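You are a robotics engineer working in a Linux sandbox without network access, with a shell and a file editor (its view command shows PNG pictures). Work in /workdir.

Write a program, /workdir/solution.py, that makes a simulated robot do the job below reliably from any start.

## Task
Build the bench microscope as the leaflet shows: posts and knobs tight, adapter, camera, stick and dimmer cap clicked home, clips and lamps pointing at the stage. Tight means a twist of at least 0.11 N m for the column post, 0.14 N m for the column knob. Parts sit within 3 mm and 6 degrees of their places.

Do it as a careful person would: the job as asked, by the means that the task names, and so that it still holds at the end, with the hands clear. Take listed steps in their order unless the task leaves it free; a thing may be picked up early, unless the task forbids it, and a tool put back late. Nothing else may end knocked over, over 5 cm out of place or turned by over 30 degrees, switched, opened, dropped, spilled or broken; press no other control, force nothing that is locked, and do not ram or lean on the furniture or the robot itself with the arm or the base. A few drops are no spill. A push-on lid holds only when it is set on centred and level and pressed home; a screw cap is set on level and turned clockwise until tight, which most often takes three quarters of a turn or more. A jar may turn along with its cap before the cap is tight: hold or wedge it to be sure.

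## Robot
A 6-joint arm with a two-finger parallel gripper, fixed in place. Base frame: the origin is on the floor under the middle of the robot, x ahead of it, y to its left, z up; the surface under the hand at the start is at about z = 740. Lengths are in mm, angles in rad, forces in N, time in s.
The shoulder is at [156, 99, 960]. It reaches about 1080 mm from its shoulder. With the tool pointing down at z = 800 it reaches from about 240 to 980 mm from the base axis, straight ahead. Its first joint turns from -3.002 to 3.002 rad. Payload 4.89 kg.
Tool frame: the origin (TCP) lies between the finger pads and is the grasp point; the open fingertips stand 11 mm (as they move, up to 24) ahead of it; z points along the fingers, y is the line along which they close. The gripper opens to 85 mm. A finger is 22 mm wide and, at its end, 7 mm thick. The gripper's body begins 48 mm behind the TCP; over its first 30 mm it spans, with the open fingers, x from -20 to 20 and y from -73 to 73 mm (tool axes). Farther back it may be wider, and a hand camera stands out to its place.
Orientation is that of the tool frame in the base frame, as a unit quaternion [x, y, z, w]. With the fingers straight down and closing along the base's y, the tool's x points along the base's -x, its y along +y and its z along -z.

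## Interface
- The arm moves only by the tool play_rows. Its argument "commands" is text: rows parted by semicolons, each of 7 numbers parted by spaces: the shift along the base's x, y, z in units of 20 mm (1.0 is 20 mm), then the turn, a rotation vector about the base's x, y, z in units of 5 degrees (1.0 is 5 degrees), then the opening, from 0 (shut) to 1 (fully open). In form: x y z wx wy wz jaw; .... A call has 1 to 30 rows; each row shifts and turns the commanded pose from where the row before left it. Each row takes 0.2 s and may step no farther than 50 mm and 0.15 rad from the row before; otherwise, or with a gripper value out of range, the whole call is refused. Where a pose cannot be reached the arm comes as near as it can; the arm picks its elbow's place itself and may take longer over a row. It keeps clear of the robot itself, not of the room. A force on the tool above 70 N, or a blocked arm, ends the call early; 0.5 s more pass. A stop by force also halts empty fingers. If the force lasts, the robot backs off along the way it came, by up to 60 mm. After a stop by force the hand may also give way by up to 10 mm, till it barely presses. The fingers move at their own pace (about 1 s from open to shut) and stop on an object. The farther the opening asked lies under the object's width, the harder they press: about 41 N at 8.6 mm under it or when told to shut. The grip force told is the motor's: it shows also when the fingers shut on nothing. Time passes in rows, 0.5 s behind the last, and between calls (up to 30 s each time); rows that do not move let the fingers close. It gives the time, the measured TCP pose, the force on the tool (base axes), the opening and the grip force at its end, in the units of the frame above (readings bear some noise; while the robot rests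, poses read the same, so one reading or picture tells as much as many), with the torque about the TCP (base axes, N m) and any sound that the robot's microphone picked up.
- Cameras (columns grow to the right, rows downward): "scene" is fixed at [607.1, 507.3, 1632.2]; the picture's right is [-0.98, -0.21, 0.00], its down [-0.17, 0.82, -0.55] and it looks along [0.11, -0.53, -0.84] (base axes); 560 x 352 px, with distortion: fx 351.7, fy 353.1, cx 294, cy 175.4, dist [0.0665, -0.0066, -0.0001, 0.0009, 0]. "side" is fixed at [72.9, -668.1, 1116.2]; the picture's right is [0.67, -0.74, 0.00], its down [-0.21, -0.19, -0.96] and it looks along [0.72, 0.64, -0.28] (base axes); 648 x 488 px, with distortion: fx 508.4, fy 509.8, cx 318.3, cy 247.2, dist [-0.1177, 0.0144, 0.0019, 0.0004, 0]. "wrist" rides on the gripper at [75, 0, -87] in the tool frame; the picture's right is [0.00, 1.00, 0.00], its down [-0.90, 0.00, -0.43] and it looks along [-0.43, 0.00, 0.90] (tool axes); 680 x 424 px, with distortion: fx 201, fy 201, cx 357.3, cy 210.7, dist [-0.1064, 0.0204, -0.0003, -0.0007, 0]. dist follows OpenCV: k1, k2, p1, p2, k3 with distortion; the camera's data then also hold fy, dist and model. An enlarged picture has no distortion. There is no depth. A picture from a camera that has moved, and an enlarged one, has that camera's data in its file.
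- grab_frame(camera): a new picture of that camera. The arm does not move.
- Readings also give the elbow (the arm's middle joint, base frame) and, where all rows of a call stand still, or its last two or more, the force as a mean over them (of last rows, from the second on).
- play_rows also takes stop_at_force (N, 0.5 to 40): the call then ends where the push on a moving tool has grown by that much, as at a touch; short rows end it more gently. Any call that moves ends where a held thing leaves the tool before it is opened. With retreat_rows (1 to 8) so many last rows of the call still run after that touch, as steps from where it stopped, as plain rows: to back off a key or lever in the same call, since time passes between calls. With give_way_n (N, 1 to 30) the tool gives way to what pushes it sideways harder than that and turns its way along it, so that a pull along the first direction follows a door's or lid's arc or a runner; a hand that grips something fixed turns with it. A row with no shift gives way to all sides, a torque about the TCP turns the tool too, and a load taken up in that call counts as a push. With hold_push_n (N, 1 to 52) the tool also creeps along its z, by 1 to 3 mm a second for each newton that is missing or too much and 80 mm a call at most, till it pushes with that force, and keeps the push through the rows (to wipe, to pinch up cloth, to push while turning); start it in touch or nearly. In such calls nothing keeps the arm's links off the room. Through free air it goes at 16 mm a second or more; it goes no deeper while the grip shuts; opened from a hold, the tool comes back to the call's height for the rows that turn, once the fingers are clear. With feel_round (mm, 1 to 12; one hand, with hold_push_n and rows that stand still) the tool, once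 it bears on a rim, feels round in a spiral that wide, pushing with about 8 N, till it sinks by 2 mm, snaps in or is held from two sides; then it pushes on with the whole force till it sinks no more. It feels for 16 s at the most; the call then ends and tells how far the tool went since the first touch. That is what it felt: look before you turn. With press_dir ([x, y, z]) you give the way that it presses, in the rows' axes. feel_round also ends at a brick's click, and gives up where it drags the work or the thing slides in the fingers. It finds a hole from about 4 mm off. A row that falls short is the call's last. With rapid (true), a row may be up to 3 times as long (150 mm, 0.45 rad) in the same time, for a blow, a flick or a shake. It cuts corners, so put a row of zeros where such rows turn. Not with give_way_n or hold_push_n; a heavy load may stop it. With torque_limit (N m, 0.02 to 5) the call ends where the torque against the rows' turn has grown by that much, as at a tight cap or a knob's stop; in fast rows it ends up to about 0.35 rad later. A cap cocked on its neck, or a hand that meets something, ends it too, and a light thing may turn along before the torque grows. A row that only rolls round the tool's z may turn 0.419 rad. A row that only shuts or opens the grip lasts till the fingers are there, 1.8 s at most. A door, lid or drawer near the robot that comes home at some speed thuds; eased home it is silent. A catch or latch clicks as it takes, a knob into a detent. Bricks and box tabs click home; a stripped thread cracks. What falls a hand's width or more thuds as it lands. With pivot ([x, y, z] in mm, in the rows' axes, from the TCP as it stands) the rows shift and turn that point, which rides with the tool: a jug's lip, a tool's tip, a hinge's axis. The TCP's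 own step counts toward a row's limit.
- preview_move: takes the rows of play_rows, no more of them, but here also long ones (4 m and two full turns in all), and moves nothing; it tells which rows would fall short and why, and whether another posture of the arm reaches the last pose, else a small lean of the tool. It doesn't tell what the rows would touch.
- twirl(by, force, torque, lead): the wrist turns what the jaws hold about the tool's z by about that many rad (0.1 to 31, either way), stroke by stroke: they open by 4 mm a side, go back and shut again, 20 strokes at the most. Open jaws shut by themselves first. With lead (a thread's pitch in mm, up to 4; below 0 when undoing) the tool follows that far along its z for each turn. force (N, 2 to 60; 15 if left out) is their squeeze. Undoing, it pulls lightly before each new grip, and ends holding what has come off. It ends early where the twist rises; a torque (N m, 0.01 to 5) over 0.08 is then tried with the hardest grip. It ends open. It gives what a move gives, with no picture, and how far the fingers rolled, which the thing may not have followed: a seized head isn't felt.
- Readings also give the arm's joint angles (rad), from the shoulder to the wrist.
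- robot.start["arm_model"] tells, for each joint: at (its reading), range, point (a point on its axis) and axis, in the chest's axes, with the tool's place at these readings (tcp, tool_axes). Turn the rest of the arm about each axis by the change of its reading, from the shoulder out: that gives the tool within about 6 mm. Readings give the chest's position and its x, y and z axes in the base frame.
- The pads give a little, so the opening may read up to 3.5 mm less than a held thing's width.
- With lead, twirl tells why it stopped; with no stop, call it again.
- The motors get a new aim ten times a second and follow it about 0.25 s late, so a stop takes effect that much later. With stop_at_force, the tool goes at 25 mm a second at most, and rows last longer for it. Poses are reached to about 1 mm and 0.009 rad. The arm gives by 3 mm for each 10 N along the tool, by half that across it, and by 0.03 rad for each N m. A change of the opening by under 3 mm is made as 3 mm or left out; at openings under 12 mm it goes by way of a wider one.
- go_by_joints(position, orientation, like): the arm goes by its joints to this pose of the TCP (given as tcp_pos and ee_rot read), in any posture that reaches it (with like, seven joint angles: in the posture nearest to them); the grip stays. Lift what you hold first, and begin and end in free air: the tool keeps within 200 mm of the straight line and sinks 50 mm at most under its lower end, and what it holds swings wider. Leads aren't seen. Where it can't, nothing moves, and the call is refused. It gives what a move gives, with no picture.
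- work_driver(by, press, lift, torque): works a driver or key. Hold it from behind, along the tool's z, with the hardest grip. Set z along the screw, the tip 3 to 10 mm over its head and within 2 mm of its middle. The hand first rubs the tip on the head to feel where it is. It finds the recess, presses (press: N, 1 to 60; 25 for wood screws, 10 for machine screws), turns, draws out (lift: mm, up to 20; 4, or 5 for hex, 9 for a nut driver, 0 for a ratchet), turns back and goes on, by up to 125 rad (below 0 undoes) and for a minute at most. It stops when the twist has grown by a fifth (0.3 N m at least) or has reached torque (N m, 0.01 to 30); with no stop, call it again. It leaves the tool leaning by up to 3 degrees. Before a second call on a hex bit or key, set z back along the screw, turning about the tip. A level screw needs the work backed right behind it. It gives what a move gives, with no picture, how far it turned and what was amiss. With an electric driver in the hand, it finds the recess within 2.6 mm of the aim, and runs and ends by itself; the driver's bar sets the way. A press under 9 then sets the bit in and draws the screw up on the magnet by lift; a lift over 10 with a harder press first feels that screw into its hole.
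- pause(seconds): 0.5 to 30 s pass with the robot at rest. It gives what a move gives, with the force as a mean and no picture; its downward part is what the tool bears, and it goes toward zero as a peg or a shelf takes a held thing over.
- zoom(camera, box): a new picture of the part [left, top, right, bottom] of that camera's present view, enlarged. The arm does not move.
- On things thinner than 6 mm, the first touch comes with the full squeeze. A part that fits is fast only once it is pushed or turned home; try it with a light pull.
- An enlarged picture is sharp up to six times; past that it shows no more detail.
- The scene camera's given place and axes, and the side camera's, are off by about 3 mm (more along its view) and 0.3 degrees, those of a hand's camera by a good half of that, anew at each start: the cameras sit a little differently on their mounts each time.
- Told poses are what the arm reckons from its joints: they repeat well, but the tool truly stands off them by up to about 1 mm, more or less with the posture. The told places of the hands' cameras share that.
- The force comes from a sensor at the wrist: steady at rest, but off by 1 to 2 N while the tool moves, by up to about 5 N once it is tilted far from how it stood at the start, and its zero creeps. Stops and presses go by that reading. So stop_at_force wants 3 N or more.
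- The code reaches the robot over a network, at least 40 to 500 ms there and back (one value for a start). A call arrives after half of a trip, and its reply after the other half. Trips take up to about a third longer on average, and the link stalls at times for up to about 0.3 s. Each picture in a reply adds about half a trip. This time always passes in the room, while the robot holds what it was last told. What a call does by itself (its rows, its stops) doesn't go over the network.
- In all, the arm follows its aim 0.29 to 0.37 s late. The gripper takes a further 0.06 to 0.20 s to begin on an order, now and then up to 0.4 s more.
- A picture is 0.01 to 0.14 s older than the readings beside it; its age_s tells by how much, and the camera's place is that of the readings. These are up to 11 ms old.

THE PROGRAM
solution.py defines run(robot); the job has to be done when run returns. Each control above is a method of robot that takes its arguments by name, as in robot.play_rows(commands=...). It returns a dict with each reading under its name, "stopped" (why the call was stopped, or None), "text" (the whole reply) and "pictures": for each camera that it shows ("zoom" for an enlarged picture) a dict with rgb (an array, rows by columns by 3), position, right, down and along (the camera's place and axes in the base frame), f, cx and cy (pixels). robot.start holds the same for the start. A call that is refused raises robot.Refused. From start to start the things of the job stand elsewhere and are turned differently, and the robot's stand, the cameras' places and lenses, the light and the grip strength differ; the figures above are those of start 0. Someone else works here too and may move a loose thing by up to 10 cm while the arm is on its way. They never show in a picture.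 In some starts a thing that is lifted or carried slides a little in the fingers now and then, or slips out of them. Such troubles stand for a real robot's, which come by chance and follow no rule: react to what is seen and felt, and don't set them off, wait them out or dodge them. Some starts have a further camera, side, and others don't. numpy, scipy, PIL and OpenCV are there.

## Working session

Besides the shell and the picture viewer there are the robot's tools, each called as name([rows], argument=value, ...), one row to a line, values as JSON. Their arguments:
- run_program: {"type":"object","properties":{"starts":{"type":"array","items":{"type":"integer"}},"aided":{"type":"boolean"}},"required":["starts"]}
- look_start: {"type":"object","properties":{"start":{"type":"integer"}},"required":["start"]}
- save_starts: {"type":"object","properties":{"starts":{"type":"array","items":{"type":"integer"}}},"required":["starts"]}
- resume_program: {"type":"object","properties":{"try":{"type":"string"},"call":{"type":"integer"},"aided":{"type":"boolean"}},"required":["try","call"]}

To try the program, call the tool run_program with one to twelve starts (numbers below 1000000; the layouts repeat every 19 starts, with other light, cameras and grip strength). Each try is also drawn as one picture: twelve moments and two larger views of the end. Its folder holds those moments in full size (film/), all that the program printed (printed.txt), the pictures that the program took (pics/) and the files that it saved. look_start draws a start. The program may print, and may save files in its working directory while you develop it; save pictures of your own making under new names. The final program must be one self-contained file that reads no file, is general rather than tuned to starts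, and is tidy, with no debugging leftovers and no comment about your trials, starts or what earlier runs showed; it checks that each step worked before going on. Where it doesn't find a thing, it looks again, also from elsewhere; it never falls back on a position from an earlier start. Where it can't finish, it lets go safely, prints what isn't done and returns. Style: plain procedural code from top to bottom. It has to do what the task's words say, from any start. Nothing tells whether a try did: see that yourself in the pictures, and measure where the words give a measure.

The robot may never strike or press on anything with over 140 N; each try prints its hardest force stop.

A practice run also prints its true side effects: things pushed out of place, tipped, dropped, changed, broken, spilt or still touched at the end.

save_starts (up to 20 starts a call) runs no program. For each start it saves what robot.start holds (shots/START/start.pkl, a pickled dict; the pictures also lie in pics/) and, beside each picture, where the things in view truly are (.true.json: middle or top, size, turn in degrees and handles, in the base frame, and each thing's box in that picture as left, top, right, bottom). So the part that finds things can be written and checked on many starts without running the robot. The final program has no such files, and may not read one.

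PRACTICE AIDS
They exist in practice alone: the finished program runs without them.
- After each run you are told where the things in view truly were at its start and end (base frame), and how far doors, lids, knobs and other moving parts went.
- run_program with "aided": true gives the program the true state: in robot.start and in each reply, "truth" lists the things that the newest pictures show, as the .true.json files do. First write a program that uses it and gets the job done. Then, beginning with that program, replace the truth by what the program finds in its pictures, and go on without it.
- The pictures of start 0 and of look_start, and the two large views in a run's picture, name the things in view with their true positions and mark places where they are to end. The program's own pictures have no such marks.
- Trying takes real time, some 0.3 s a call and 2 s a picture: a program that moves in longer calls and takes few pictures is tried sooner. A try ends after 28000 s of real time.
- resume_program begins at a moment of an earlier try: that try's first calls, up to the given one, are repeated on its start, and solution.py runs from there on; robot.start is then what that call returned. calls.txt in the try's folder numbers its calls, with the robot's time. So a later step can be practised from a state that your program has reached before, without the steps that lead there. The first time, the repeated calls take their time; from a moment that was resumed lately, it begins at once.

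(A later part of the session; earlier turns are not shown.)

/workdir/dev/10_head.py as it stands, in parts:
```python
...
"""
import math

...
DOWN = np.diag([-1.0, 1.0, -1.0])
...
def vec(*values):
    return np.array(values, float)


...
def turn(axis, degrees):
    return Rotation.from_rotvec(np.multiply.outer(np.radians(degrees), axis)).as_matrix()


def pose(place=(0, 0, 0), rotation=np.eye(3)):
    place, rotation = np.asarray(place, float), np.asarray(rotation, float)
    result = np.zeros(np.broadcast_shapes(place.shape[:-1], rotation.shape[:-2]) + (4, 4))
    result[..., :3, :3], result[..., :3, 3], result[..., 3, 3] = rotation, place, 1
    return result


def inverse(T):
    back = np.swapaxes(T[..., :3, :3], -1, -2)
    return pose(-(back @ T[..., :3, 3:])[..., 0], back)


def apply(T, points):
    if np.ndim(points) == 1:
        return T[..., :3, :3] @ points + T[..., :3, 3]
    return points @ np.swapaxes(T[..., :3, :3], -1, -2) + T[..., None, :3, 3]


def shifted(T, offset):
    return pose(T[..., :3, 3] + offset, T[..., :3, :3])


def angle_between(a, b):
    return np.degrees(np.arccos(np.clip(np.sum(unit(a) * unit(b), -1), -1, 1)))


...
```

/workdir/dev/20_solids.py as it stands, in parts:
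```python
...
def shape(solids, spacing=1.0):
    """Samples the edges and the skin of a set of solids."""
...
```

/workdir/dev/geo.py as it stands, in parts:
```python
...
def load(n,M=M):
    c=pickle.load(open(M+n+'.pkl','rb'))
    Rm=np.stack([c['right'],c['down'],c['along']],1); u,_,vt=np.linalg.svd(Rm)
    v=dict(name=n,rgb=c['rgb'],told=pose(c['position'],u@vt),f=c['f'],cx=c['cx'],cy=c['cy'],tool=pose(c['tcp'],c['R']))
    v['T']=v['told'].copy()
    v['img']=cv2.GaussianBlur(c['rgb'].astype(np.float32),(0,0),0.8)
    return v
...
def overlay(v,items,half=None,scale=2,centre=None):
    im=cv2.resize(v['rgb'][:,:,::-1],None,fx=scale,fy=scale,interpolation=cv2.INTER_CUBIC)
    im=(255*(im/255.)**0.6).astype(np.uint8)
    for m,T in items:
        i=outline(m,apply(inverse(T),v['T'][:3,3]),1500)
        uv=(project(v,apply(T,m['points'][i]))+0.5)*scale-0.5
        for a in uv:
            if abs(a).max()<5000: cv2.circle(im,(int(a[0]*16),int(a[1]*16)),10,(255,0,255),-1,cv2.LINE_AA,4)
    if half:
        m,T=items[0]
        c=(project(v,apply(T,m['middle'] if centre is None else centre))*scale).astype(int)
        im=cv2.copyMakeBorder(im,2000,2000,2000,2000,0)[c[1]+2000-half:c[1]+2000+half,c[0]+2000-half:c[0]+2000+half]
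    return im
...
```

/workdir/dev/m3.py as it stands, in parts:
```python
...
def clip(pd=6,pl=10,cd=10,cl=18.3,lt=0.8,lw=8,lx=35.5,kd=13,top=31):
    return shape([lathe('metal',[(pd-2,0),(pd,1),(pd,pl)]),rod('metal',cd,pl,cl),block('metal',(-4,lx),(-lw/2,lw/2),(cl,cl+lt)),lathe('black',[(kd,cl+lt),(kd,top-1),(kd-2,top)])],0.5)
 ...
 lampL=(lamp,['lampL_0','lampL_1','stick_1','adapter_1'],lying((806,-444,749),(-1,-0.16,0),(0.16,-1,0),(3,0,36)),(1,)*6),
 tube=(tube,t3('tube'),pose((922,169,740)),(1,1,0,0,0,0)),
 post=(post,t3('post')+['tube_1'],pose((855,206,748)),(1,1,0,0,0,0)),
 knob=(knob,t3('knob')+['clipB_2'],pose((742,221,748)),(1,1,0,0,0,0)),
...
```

View /tmp/a.png

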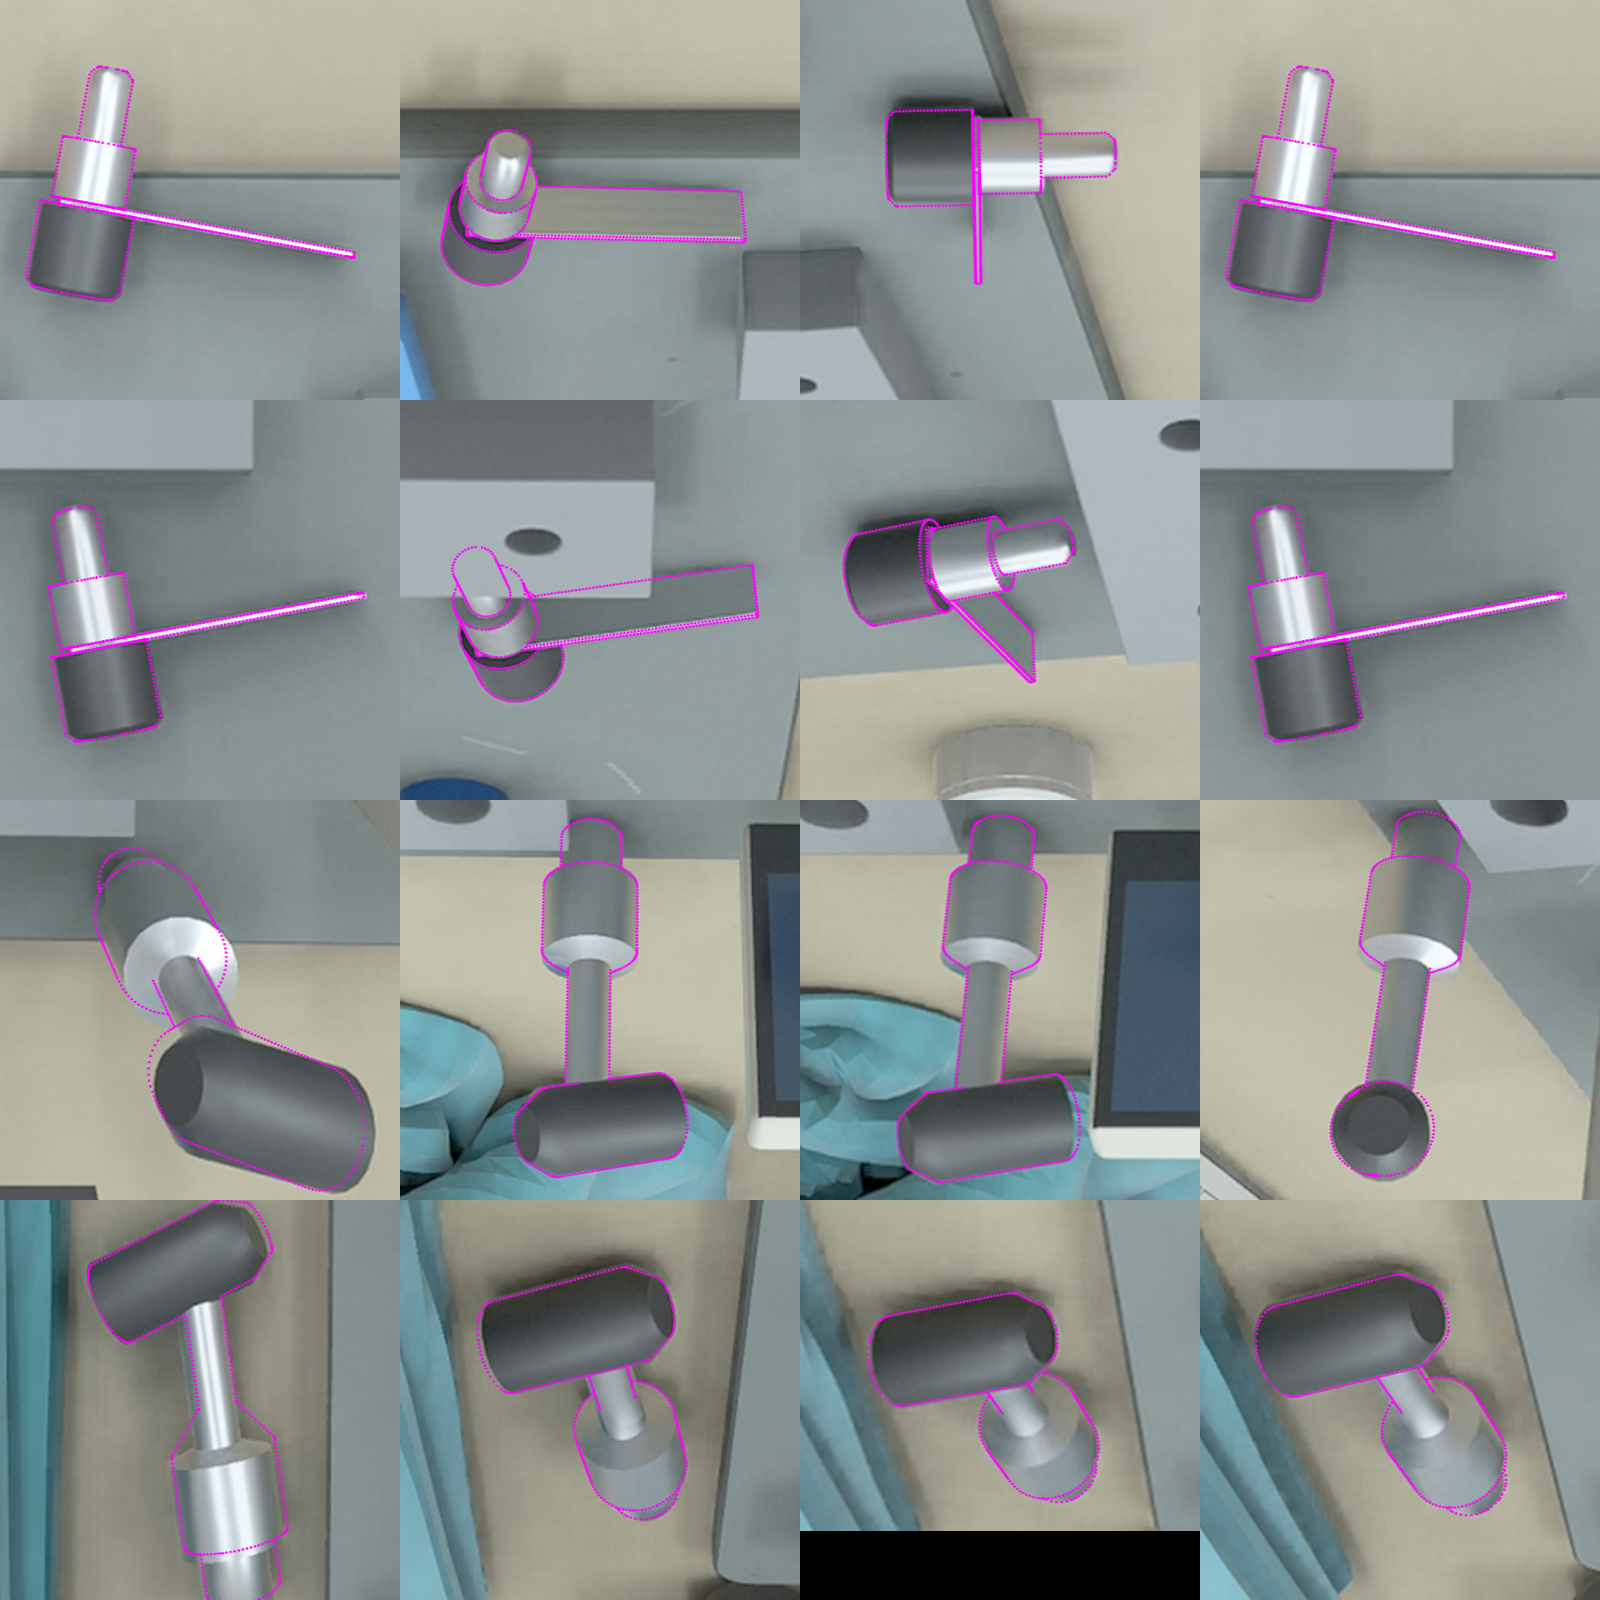

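```bash
cd /workdir/dev; export OMP_NUM_THREADS=1 OPENBLAS_NUM_THREADS=1; sed -i "s/t3('tube')/['tube_1','tube_2','post_1','post_2']/; s/t3('post')+\['tube_1'\]/['post_1','post_2','tube_1','arm_0']/" m3.py; time python3 m3.py 1 tube post knob ring adapter cap cam stick monitor plate arm rack rack2 lens; python3 -c "
import cv2
a=cv2.imread('/tmp/a.png'); a=cv2.resize(a,None,fx=0.65,fy=0.65,interpolation=cv2.INTER_AREA); h=a.shape[0]//2
import numpy as np
cv2.imwrite('/tmp/a.png',np.hstack([a[:h],a[h:2*h]]))"
```

```text
bash:  1325 Killed                     python3 m3.py 1 tube post knob ring adapter cap cam stick monitor plate arm rack rack2 lens

real	0m35.896s
user	0m33.002s
sys	0m2.634s
```

View /tmp/a.png

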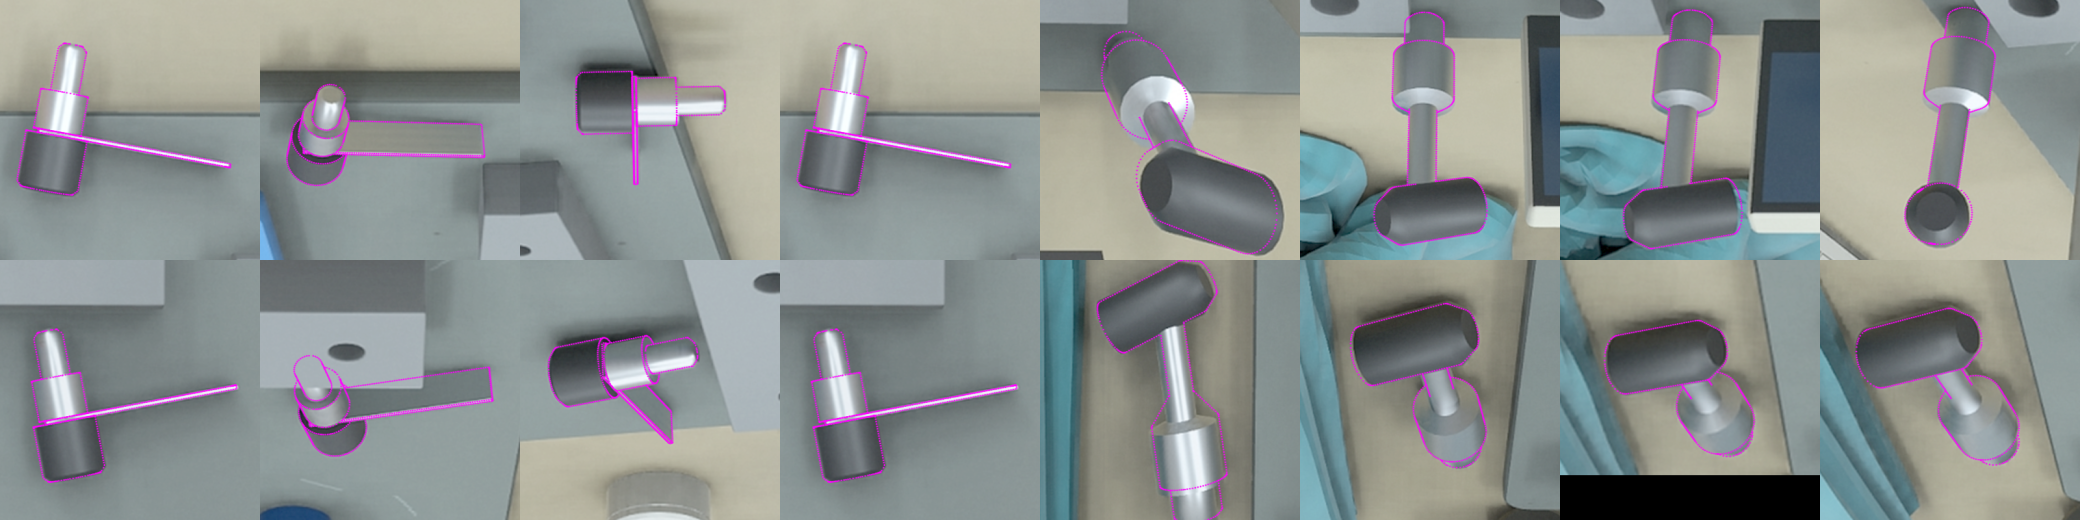

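```bash
cd /workdir/dev; export OMP_NUM_THREADS=1 OPENBLAS_NUM_THREADS=1; sed -i 's/c\[0\]+2000+half\]$/c[0]+2000+half].copy()/' geo.py; time python3 m3.py 1 tube post knob ring adapter cap cam stick monitor plate arm rack rack2 lens; python3 -c "
import cv2
a=cv2.imread('/tmp/a.png'); a=cv2.resize(a,None,fx=0.65,fy=0.65,interpolation=cv2.INTER_AREA); h=a.shape[0]//2
import numpy as np
cv2.imwrite('/tmp/a.png',np.hstack([a[:h],a[h:2*h]]))"
```

```text
tube {'d': 26.1, 'i': 17.05, 'h': 74.5} [922.67 167.7  740.  ] rot [-0.  0. -0.] 0.58
post {'d': 16.1, 'h': 94.85, 'c': 3.0, 'sd': 6, 'top': 105.9} [855.1  205.76 748.  ] rot [0. 0. 0.] 0.45
knob {'d0': 17.8, 'h0': 12.5, 'd1': 28.1, 'h': 25.0, 'c': 2, 'cc': 2.85} [742.17 220.85 748.  ] rot [-0. -0. -0.] 0.53
ring {'d0': 42.8, 'h0': 20.7, 'd1': 58.1, 'h': 32.7, 'i': 33.25, 'y0': 24.25, 'y1': 29.1} [ 754.09 -220.52  748.  ] rot [ 0. -0.  0.] 0.67
adapter {'d0': 34.35, 'h0': 15.25, 'd1': 23.25, 'h': 22.25, 'c': 0.95, 'i': 17.4} [ 753.96 -377.08  748.  ] rot [-0. -0. -0.] 0.61
cap {'d': 22.35, 'h': 16.6, 'c': 1} [ 602.03 -306.95  748.  ] rot [-0. -0. -0.] 0.6
cam {'w': 49.4, 'l': 50.1, 'z0': 8.25, 'z1': 35.0, 'r': 4.8, 'cd': 24.9, 'sx': 8.55, 'sy': 19.85, 'sh': 5.9} [ 594.83 -234.65  748.  ] rot [107.54   0.    -0.  ] 0.36
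stick {'w': 15.8, 't': 8.6, 'z0': 12.5, 'z1': 47.5, 'r': 1.0} [ 631.81 -393.21  748.  ] rot [0.51 0.   0.  ] 0.18
monitor {'w': 78.85, 't': 11.7, 'z0': 23.5, 'z1': 78.5, 'tw': 26, 'tt': 7.5, 's0': 29.75, 's1': 75.1, 'sw': 72.5} [ 846.4  -232.62  748.  ] rot [ 0.17 -0.    0.  ] 0.47
plate {'l': 84.7, 'w': 60.35, 'h': 8.35, 'r': 3.25} [649.87  92.66 756.  ] rot [ 1.87  0.   -0.  ] 0.56
arm {'h': 20.25, 'rx': -86.75, 'ro': 58.35, 'ri': 45.25, 'bw': 32.1, 'cw': 87.95, 'c0': -16.9, 'c1': 16.85, 'hy': 30.25, 'hd': 17.5, 'a0': -32.1, 'ay': 71.0, 'sx': -22.5, 'sy': 57.75, 'sw': 31.6, 'st': 10.5, 'sh': 12} [857.46  92.13 748.  ] rot [-0.18  0.    0.  ] 0.58
rack {'l': 80.35, 'w': 30, 'h': 14.5, 'hy': 25.25, 'hd': 7.25} [625.09 212.94 748.  ] rot [-0.09  0.    0.  ] 0.61
rack2 {'l': 100, 'w': 21.5, 'h': 13.75, 'hy': 30.25, 'hd': 5.5} [ 846.09 -352.11  748.  ] rot [-0.13  0.    0.  ] 0.41
lens {'d0': 32.45, 'h0': 46, 'd1': 42.5, 'h1': 74.75, 'd2': 20, 'h': 84, 'c': 2} [ 900.66 -411.58  755.41] rot [93.39  0.84 83.14] 0.56
real	0m37.629s
user	0m36.787s
sys	0m0.817s
```

View /tmp/a.png

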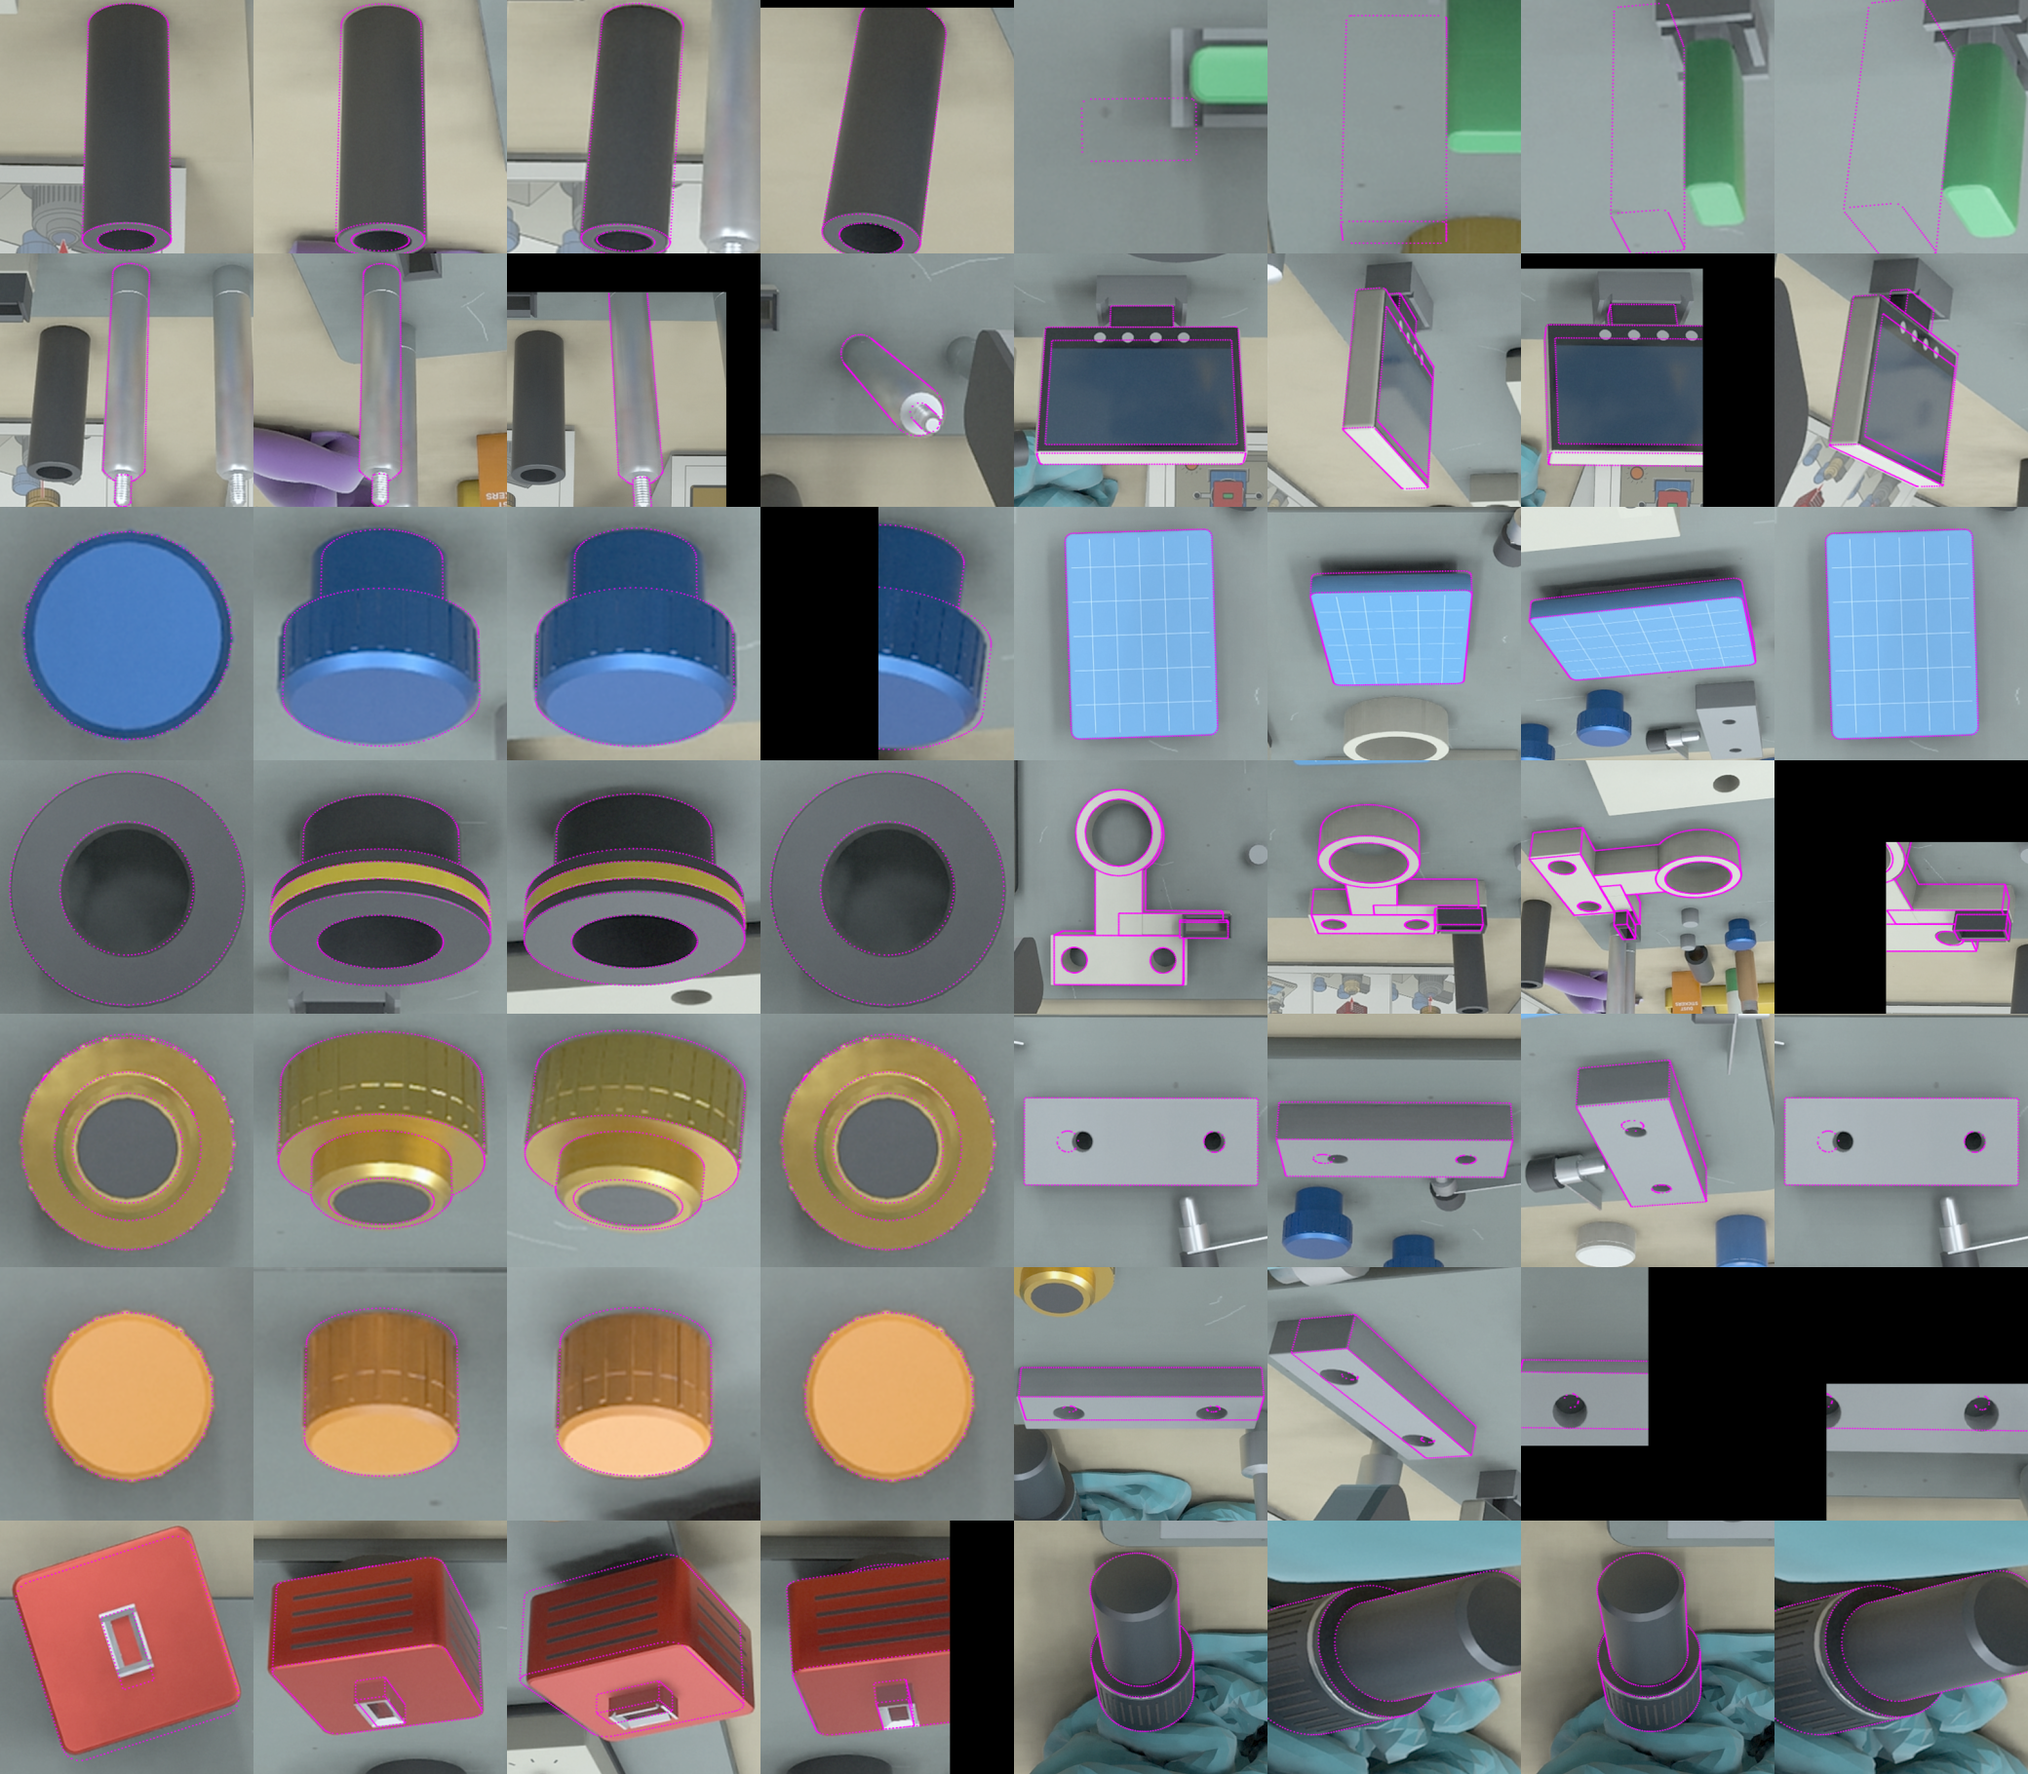

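```bash
cd /workdir/dev
sed -i 's/^import math$/import math\nfrom types import SimpleNamespace as Record/' 10_head.py
cat > 40_arm.py <<'EOF'
# ---------------------------------------------------------------- the arm

def read_arm(start):
    """Link lengths and joint ranges of the six-joint arm."""
    model = start['arm_model']
    points = np.array(model['point'])[[0, 1, 3, 4, 5, 6]] + start['chest position']
    tcp = np.array(model['tcp']) + start['chest position']
    across, along = np.array(model['axis'][1]), np.array(model['axis'][6])
    flat = np.eye(3) - np.outer(across, across)
    forward = -np.array(model['axis'][5])
    return Record(origin=vec(*points[0, :2], points[1, 2]), side=(points[4] - points[0]) @ across,
                  upper=np.linalg.norm(flat @ (points[2] - points[1])),
                  fore=np.linalg.norm(flat @ (points[3] - points[2])),
                  wrist=(points[5] - points[4]) @ forward, hand=(tcp - points[4]) @ along,
                  ranges=np.array(model['range'])[[0, 1, 3, 4, 5, 6]])


def joints_for(arm, tools):
    """Joint angles for tool poses, elbow up, and whether they are comfortably within reach."""
    centre = tools[..., :3, 3] - arm.hand * tools[..., :3, 2] - arm.origin
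    spread = np.maximum(np.linalg.norm(centre[..., :2], axis=-1), arm.side + 1)
    pan = np.arctan2(centre[..., 1], centre[..., 0]) - np.arcsin(arm.side / spread)
    rest = turn(Z, -np.degrees(pan)) @ tools[..., :3, :3] @ DOWN
    pitch = np.arctan2(rest[..., 0, 2], rest[..., 2, 2])
    swing = np.arcsin(np.clip(rest[..., 1, 2], -1, 1))
    roll = -np.arctan2(rest[..., 1, 0], rest[..., 1, 1])
    out = np.sqrt(spread ** 2 - arm.side ** 2) - arm.wrist * np.cos(pitch)
    up = centre[..., 2] + arm.wrist * np.sin(pitch)
    elbow = np.arccos(np.clip((out ** 2 + up ** 2 - arm.upper ** 2 - arm.fore ** 2) / (2 * arm.upper * arm.fore), -1, 1))
    lift = np.arctan2(out, up) - np.arctan2(arm.fore * np.sin(elbow), arm.upper + arm.fore * np.cos(elbow))
    joints = np.stack([pan, lift, elbow, lift + elbow - pitch, swing + math.pi / 2, roll], -1)
    within = np.all((joints > arm.ranges[:, 0] + 0.12) & (joints < arm.ranges[:, 1] - 0.12), -1)
    return joints, within & (elbow > 0.3) & (np.abs(swing) < 1.15) & (np.abs(pitch) < 1.3)


def arm_points(arm, joints):
    """Elbow, both wrist joints, the wrist's centre and the tool's pose."""
    pan, lift, elbow, bend, swing, roll = np.degrees(np.moveaxis(joints, -1, 0))
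    plane = turn(Z, pan)
    wrist = plane @ turn(Y, lift + elbow - bend)
    rotation = wrist @ turn(X, 90 - swing) @ DOWN @ turn(Z, roll)
    a = arm.origin + arm.upper * (plane @ turn(Y, lift))[..., 2]
    b = a + arm.fore * (plane @ turn(Y, lift + elbow))[..., 2]
    c = b + arm.side * plane[..., 1]
    d = c + arm.wrist * wrist[..., 0]
    return a, b, c, d, pose(d + arm.hand * rotation[..., 2], rotation)


EOF
cat > x1.py <<'EOF'
import pickle, os, time
def note(job,r):
    job.tool=pose(r['tcp_pos'],Rotation.from_quat(r['ee_rot']).as_matrix()); job.reply=r; job.width=r['gripper_width']
    return r
def rows_for(job,path,jaw):
    rows=[];last=job.aim
    for T in path:
        d=T[:3,3]-last[:3,3]; w=Rotation.from_matrix(T[:3,:3]@last[:3,:3].T).as_rotvec()
        n=max(1,math.ceil(max(np.linalg.norm(d)/48,np.linalg.norm(w)/0.145)))
        rows+=[' '.join('%.4f'%v for v in [*(d/n/20),*(np.degrees(w)/n/5),jaw/85])]*n
        last=T
    return rows
def follow(job,path,**kw):
    rows=rows_for(job,path,job.jaw)
    for k in range(0,len(rows),30):
        r=note(job,job.robot.play_rows(commands='; '.join(rows[k:k+30]),**kw))
        if r['stopped']: print('STOP',r['text']); job.aim=job.tool; return r
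    job.aim=path[-1]
    if np.linalg.norm(job.aim[:3,3]-job.tool[:3,3])>3: print('short',job.aim[:3,3],r['text']); job.aim=job.tool
    return r
def swing(job,T):
    a,b=joints_for(job.arm,job.aim)[0],joints_for(job.arm,T)[0]
    d=np.linalg.norm(T[:3,3]-job.aim[:3,3]); n=max(1,math.ceil(max(d/42,abs((b-a)[5]-(b-a)[0])/0.13,np.radians(angle_between(T[:3,2],job.aim[:3,2]))/0.12)))
    t=np.arange(1,n+1)[:,None]/n
    path=arm_points(job.arm,a+(b-a)*t)[-1]; path[:,:3,3]=job.aim[:3,3]+(T[:3,3]-job.aim[:3,3])*t
    return follow(job,path)
def campose(c):
    u,_,vt=np.linalg.svd(np.stack([c['right'],c['down'],c['along']],1)); return pose(c['position'],u@vt)
def rawpix(job,P):
    c=job.lens; q=apply(inverse(job.tool@job.mount),np.atleast_2d(P))
    return cv2.projectPoints(q,np.zeros(3),np.zeros(3),np.array([[c['f'],0,c['cx']],[0,c['fy'],c['cy']],[0,0,1.]]),np.array(c['dist'],float))[0][:,0]
def snap(job,P,times,name):
    u,v=rawpix(job,P)[0]; w,h=340/times,212/times
    u=np.clip(u,w,680-w); v=np.clip(v,h,424-h)
    r=job.robot.zoom(camera='wrist',box=[int(u-w),int(v-h),int(u+w),int(v+h)])
    pic=r['pictures']['zoom']; pic['tcp']=job.tool[:3,3]; pic['R']=job.tool[:3,:3]; pic['w']=job.width
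    os.makedirs('my',exist_ok=True); pickle.dump(pic,open('my/%s.pkl'%name,'wb'))
    return pic
def setup(robot):
    job=Record(robot=robot,arm=read_arm(robot.start),jaw=85,lens=robot.start['pictures']['wrist']); note(job,robot.start); job.aim=job.tool
    job.mount=inverse(job.tool)@campose(job.lens)
    return job
def viewpose(job,P,dist,yaw,pitch):
    R=turn(Z,yaw)@turn(Y,-pitch)@DOWN
    return pose(P-dist*(R@job.mount[:3,2])-R@job.mount[:3,3],R)
EOF
cat 10_head.py 40_arm.py x1.py > ../solution.py; cat >> ../solution.py <<'EOF'
def run(robot):
    job=setup(robot)
    th=robot.start['truth']
    B=vec(*[t for t in th if t['name']=='small monitor'][0]['centre'])+vec(-127.5,159.6,0); B[2]=766
    os.makedirs('my',exist_ok=True); pickle.dump((B,th,job.mount),open('my/truth.pkl','wb'))
    swing(job,pose((480,0,1100),DOWN)); snap(job,vec(680,0,750),1.3,'over')
    k=0
    for x,ys in [(-150,(-330,-110,110,330)),(70,(330,110,-110,-330))]:
        for y in ys:
            T=pose(B+vec(x+75,y,290),DOWN)
            while not joints_for(job.arm,T)[1]: T=shifted(T,(-10,0,0))
            swing(job,T)
            snap(job,B+vec(30,y*0.75,-20),1.9,'s%d'%k)
            snap(job,B+vec(20,y*0.8-150,-20),2.6,'l%d'%k)
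            snap(job,B+vec(20,y*0.8+150,-20),2.6,'r%d'%k)
            k+=1
    for k,(yaw,pitch,dist) in enumerate([(-110,-15,260),(0,25,280),(0,-15,250),(100,10,260)]):
        T=viewpose(job,B,dist,yaw,pitch)
        if joints_for(job.arm,T)[1]: swing(job,T); snap(job,B,2.6*dist/300,'c%d'%k)
EOF
python3 - <<'EOF'
exec(open('10_head.py').read()); exec(open('40_arm.py').read())
import pickle
for i in (0,3,7,13):
    s=pickle.load(open(f'../shots/{i}/start.pkl','rb')); arm=read_arm(s); T=pose(s['tcp_pos'],Rotation.from_quat(s['ee_rot']).as_matrix())
    q,ok=joints_for(arm,T); print(q.round(3),s['joint angles'],ok, np.abs(arm_points(arm,q)[-1]-T).max(), arm.origin)
print(arm)
T=pose([861.0, -49.6, 1090.4],Rotation.from_quat([0.001, 0.977, 0.001, 0.215]).as_matrix()); print(joints_for(arm,T), np.abs(arm_points(arm,joints_for(arm,T)[0])[-1]-T).max())
EOF
```

```text
[-0.772  0.116  1.685  1.802  1.572 -0.77 ] [-0.773, 0.117, 0.0, 1.684, 1.801, 1.571, -0.77] True 2.2737367544323206e-13 [ 6.010e+01 -1.000e-01  9.599e+02]
[-0.024  0.003  1.783  1.786  1.571 -0.024] [-0.024, 0.002, 0.0, 1.784, 1.785, 1.571, -0.024] True 1.1368683772161603e-13 [ 60.    0.  960.1]
[-1.051 -0.246  1.96   1.714  1.571 -1.049] [-1.052, -0.246, 0.0, 1.96, 1.714, 1.571, -1.051] True 1.1368683772161603e-13 [ 6.0e+01 -1.0e-01  9.6e+02]
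[-0.044  0.079  1.82   1.899  1.571 -0.044] [-0.044, 0.08, 0.0, 1.819, 1.899, 1.571, -0.044] True 1.1368683772161603e-13 [6.010e+01 1.000e-01 9.601e+02]
namespace(origin=array([6.010e+01, 1.000e-01, 9.601e+02]), side=np.float64(134.02020000000002), upper=np.float64(425.0375653300927), fore=np.float64(392.04633516168883), wrist=np.float64(99.93026), hand=np.float64(242.07138000000003), ranges=array([[-2.96706,  2.96706],
       [-1.65806,  1.95477],
       [ 0.03491,  2.86234],
       [-1.15192,  4.76475],
       [-2.96706,  2.96706],
       [-3.05433,  3.05433]]))
(array([-0.26382747,  0.51549673,  1.2102503 ,  2.14533815,  1.45962432,
       -0.23808537]), np.True_) 4.547473508864641e-13
```

run_program(starts=[1,2,3,4], aided=true)

```text
start 1: the program ran to its end; ended at 45 s after 42 calls; force stops 0; side effects: none; picture: runs/006_start1/film.png
truly, at the start (base frame, mm): stage plate middle [550.0, 93.0, 760.0], turned -88.0 degrees; stage clip middle [487.0, 243.0, 755.0], turned -41.0 degrees; spacer tube middle [809.0, 24.0, 777.0], turned 4.0 degrees; stage clip middle [545.0, 146.0, 753.0], turned 107.0 degrees; spacer tube middle [466.0, 143.0, 777.0], turned -127.0 degrees; lens arm middle [708.0, 108.0, 765.0], turned -90.0 degrees; ring light middle [683.0, -230.0, 764.0], turned 93.0 degrees; zoom lens middle [564.0, -218.0, 790.0], turned -19.0 degrees; small monitor middle [747.0, -232.0, 787.0], turned -90.0 degrees; side lamp middle [645.0, -304.0, 784.0], turned 87.0 degrees; side lamp middle [681.0, -340.0, 784.0], turned 101.0 degrees; column post middle [755.0, 250.0, 800.0], turned 180.0 degrees; column post middle [755.0, 206.0, 800.0], turned 180.0 degrees; column knob middle [602.0, 259.0, 760.0], turned 131.0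 degrees; column knob middle [601.0, 170.0, 760.0], turned -61.0 degrees; mount adapter middle [591.0, -353.0, 759.0], turned 79.0 degrees
truly, at the end (base frame, mm): stage plate middle [550.0, 93.0, 760.0], turned -88.0 degrees; stage clip middle [487.0, 243.0, 755.0], turned -41.0 degrees; spacer tube middle [809.0, 24.0, 777.0], turned 4.0 degrees; stage clip middle [545.0, 146.0, 753.0], turned 107.0 degrees; spacer tube middle [466.0, 143.0, 777.0], turned -127.0 degrees; lens arm middle [708.0, 108.0, 765.0], turned -90.0 degrees; ring light middle [683.0, -230.0, 764.0], turned 93.0 degrees; zoom lens middle [564.0, -218.0, 790.0], turned -19.0 degrees; small monitor middle [747.0, -232.0, 787.0], turned -90.0 degrees; side lamp middle [645.0, -304.0, 784.0], turned 87.0 degrees; side lamp middle [681.0, -340.0, 784.0], turned 101.0 degrees; column post middle [755.0, 250.0, 800.0], turned 180.0 degrees; column post middle [755.0, 206.0, 800.0], turned 180.0 degrees; column knob middle [602.0, 259.0, 760.0], turned 131.0 degrees; column knob middle [601.0, 170.0, 760.0], turned -61.0 degrees; mount adapter middle [591.0, -353.0, 759.0], turned 79.0 degrees
short [623.6891933  -72.32381512 907.42368176] t: 40.2
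tcp_pos: [625.2, -70.1, 908.8]
ee_rot: [0.0, 0.991, 0.0, -0.131]
ft_force: [0.6, 0.7, -1.0]
wrist_torque: [-0.14, 0.1, 0.05]
gripper_width: 85.0
gripper_force: 0.0
joint angles: [-0.325, 0.419, 0.0, 1.634, 1.803, 1.653, -0.316]
elbow: [226.0, -48.0, 1347.9]
joints allow a turn about the tool's z of: [3.316, -2.618]
chest position: [0.0, 0.0, 959.8]
chest axes: [[1.0, 0.0, 0.0], [0.0, 1.0, 0.0], [0.0, 0.0, 1.0]]

start 2: the program ran to its end; ended at 34 s after 42 calls; force stops 0; side effects: none; picture: runs/006_start2/film.png
truly, at the start (base frame, mm): stage plate middle [650.0, 193.0, 760.0], turned -88.0 degrees; stage clip middle [574.0, 311.0, 749.0], turned -143.0 degrees; spacer tube middle [648.0, 426.0, 753.0], turned 1.0 degrees; stage clip middle [552.0, 191.0, 748.0], turned -136.0 degrees; spacer tube middle [664.0, 266.0, 785.0], turned -177.0 degrees; lens arm middle [808.0, 208.0, 765.0], turned -90.0 degrees; ring light middle [755.0, -120.0, 764.0], turned -90.0 degrees; zoom lens middle [692.0, -196.0, 790.0], turned 64.0 degrees; small monitor middle [847.0, -132.0, 787.0], turned -90.0 degrees; side lamp middle [928.0, -137.0, 776.0], turned 109.0 degrees; side lamp middle [882.0, -243.0, 784.0], turned -99.0 degrees; column post middle [855.0, 350.0, 800.0], turned 180.0 degrees; column post middle [855.0, 306.0, 800.0], turned 180.0 degrees; column knob middle [720.0, 346.0, 760.0], turned 180.0 degrees; column knob middle [720.0, 286.0, 760.0], turned 180.0 degrees; mount adapter middle [755.0, -277.0, 759.0], turned 180.0 degrees
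truly, at the end (base frame, mm): stage plate middle [650.0, 193.0, 760.0], turned -88.0 degrees; stage clip middle [574.0, 311.0, 749.0], turned -143.0 degrees; spacer tube middle [648.0, 426.0, 753.0], turned 1.0 degrees; stage clip middle [552.0, 191.0, 748.0], turned -136.0 degrees; spacer tube middle [664.0, 266.0, 785.0], turned -177.0 degrees; lens arm middle [808.0, 208.0, 765.0], turned -90.0 degrees; ring light middle [755.0, -120.0, 764.0], turned -90.0 degrees; zoom lens middle [692.0, -196.0, 790.0], turned 64.0 degrees; small monitor middle [847.0, -132.0, 787.0], turned -90.0 degrees; side lamp middle [928.0, -137.0, 776.0], turned 109.0 degrees; side lamp middle [882.0, -243.0, 784.0], turned -99.0 degrees; column post middle [855.0, 350.0, 800.0], turned 180.0 degrees; column post middle [855.0, 306.0, 800.0], turned 180.0 degrees; column knob middle [720.0, 346.0, 760.0], turned 180.0 degrees; column knob middle [720.0, 286.0, 760.0], turned 180.0 degrees; mount adapter middle [755.0, -277.0, 759.0], turned 180.0 degrees

start 3: the program ran to its end; ended at 39 s after 42 calls; force stops 0; side effects: none; picture: runs/006_start3/film.png
truly, at the start (base frame, mm): stage plate middle [550.0, 193.0, 760.0], turned -88.0 degrees; stage clip middle [489.0, 365.0, 751.0], turned -73.0 degrees; spacer tube middle [686.0, 323.0, 785.0], turned 24.0 degrees; stage clip middle [481.0, 302.0, 752.0], turned 161.0 degrees; spacer tube middle [483.0, 81.0, 785.0], turned 132.0 degrees; lens arm middle [708.0, 208.0, 765.0], turned -90.0 degrees; ring light middle [655.0, -120.0, 764.0], turned -90.0 degrees; zoom lens middle [819.0, -129.0, 782.0], turned -78.0 degrees; small monitor middle [747.0, -132.0, 787.0], turned -90.0 degrees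; side lamp middle [712.0, -211.0, 784.0], turned -77.0 degrees; side lamp middle [796.0, -250.0, 776.0], turned -157.0 degrees; column post middle [755.0, 350.0, 800.0], turned -180.0 degrees; column post middle [755.0, 306.0, 800.0], turned -180.0 degrees; column knob middle [619.0, 373.0, 760.0], turned 48.0 degrees; column knob middle [620.0, 286.0, 760.0], turned -180.0 degrees; mount adapter middle [655.0, -277.0, 759.0], turned -180.0 degrees
truly, at the end (base frame, mm): stage plate middle [550.0, 193.0, 760.0], turned -88.0 degrees; stage clip middle [489.0, 365.0, 751.0], turned -73.0 degrees; spacer tube middle [686.0, 323.0, 785.0], turned 24.0 degrees; stage clip middle [481.0, 302.0, 752.0], turned 161.0 degrees; spacer tube middle [483.0, 81.0, 785.0], turned 132.0 degrees; lens arm middle [708.0, 208.0, 765.0], turned -90.0 degrees; ring light middle [655.0, -120.0, 764.0], turned -90.0 degrees; zoom lens middle [819.0, -129.0, 782.0], turned -78.0 degrees; small monitor middle [747.0, -132.0, 787.0], turned -90.0 degrees; side lamp middle [712.0, -211.0, 784.0], turned -77.0 degrees; side lamp middle [796.0, -250.0, 776.0], turned -157.0 degrees; column post middle [755.0, 350.0, 800.0], turned -180.0 degrees; column post middle [755.0, 306.0, 800.0], turned -180.0 degrees; column knob middle [619.0, 373.0, 760.0], turned 48.0 degrees; column knob middle [620.0, 286.0, 760.0], turned -180.0 degrees; mount adapter middle [655.0, -277.0, 759.0], turned -180.0 degrees

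start 4: the program ran to its end; ended at 46 s after 42 calls; force stops 0; side effects: none; picture: runs/006_start4/film.png
truly, at the start (base frame, mm): stage plate middle [550.0, 143.0, 760.0], turned -88.0 degrees; stage clip middle [562.0, 310.0, 753.0], turned 127.0 degrees; spacer tube middle [667.0, 341.0, 777.0], turned -89.0 degrees; stage clip middle [483.0, 273.0, 754.0], turned 71.0 degrees; spacer tube middle [489.0, 67.0, 785.0], turned 129.0 degrees; lens arm middle [708.0, 158.0, 765.0], turned -90.0 degrees; ring light middle [786.0, -45.0, 764.0], turned 91.0 degrees; zoom lens middle [639.0, -196.0, 790.0], turned 129.0 degrees; small monitor middle [747.0, -182.0, 787.0], turned -90.0 degrees; side lamp middle [802.0, -206.0, 776.0], turned -68.0 degrees; side lamp middle [785.0, -349.0, 784.0], turned -47.0 degrees; column post middle [755.0, 300.0, 800.0], turned 180.0 degrees; column post middle [755.0, 256.0, 800.0], turned 180.0 degrees; column knob middle [620.0, 296.0, 760.0], turned 180.0 degrees; column knob middle [704.0, 267.0, 760.0], turned -75.0 degrees; mount adapter middle [646.0, -311.0, 759.0], turned -34.0 degrees
truly, at the end (base frame, mm): stage plate middle [550.0, 143.0, 760.0], turned -88.0 degrees; stage clip middle [562.0, 310.0, 753.0], turned 127.0 degrees; spacer tube middle [667.0, 341.0, 777.0], turned -89.0 degrees; stage clip middle [483.0, 273.0, 754.0], turned 71.0 degrees; spacer tube middle [489.0, 67.0, 785.0], turned 129.0 degrees; lens arm middle [708.0, 158.0, 765.0], turned -90.0 degrees; ring light middle [786.0, -45.0, 764.0], turned 91.0 degrees; zoom lens middle [639.0, -196.0, 790.0], turned 129.0 degrees; small monitor middle [747.0, -182.0, 787.0], turned -90.0 degrees; side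 lamp middle [802.0, -206.0, 776.0], turned -68.0 degrees; side lamp middle [785.0, -349.0, 784.0], turned -47.0 degrees; column post middle [755.0, 300.0, 800.0], turned 180.0 degrees; column post middle [755.0, 256.0, 800.0], turned 180.0 degrees; column knob middle [620.0, 296.0, 760.0], turned 180.0 degrees; column knob middle [704.0, 267.0, 760.0], turned -75.0 degrees; mount adapter middle [646.0, -311.0, 759.0], turned -34.0 degrees
```

```bash
ls -lt --time-style=full-iso /workdir/runs/*/film.png /workdir/runs/*/solution.py | head -8
```

```text
-rw-r--r-- 1 agent agent    8618 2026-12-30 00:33:06.468435158 +0000 /workdir/runs/006_start3/solution.py
-rw-r--r-- 1 agent agent    8618 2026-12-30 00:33:06.097888937 +0000 /workdir/runs/006_start2/solution.py
-rw-r--r-- 1 agent agent    8618 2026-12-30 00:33:05.950663640 +0000 /workdir/runs/006_start4/solution.py
-rw-r--r-- 1 agent agent    8618 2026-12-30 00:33:05.422848700 +0000 /workdir/runs/006_start1/solution.py
-rw-r--r-- 1 agent agent    4441 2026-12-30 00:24:34.144591094 +0000 /workdir/runs/005_start0/solution.py
-rw-r--r-- 1 agent agent    3702 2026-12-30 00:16:12.678076531 +0000 /workdir/runs/004_start0/solution.py
-rw-r--r-- 1 agent agent    1975 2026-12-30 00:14:08.018608695 +0000 /workdir/runs/003_start0/solution.py
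-rw-r--r-- 1 agent agent     541 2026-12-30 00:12:26.626182033 +0000 /workdir/runs/002_start0/solution.py
```

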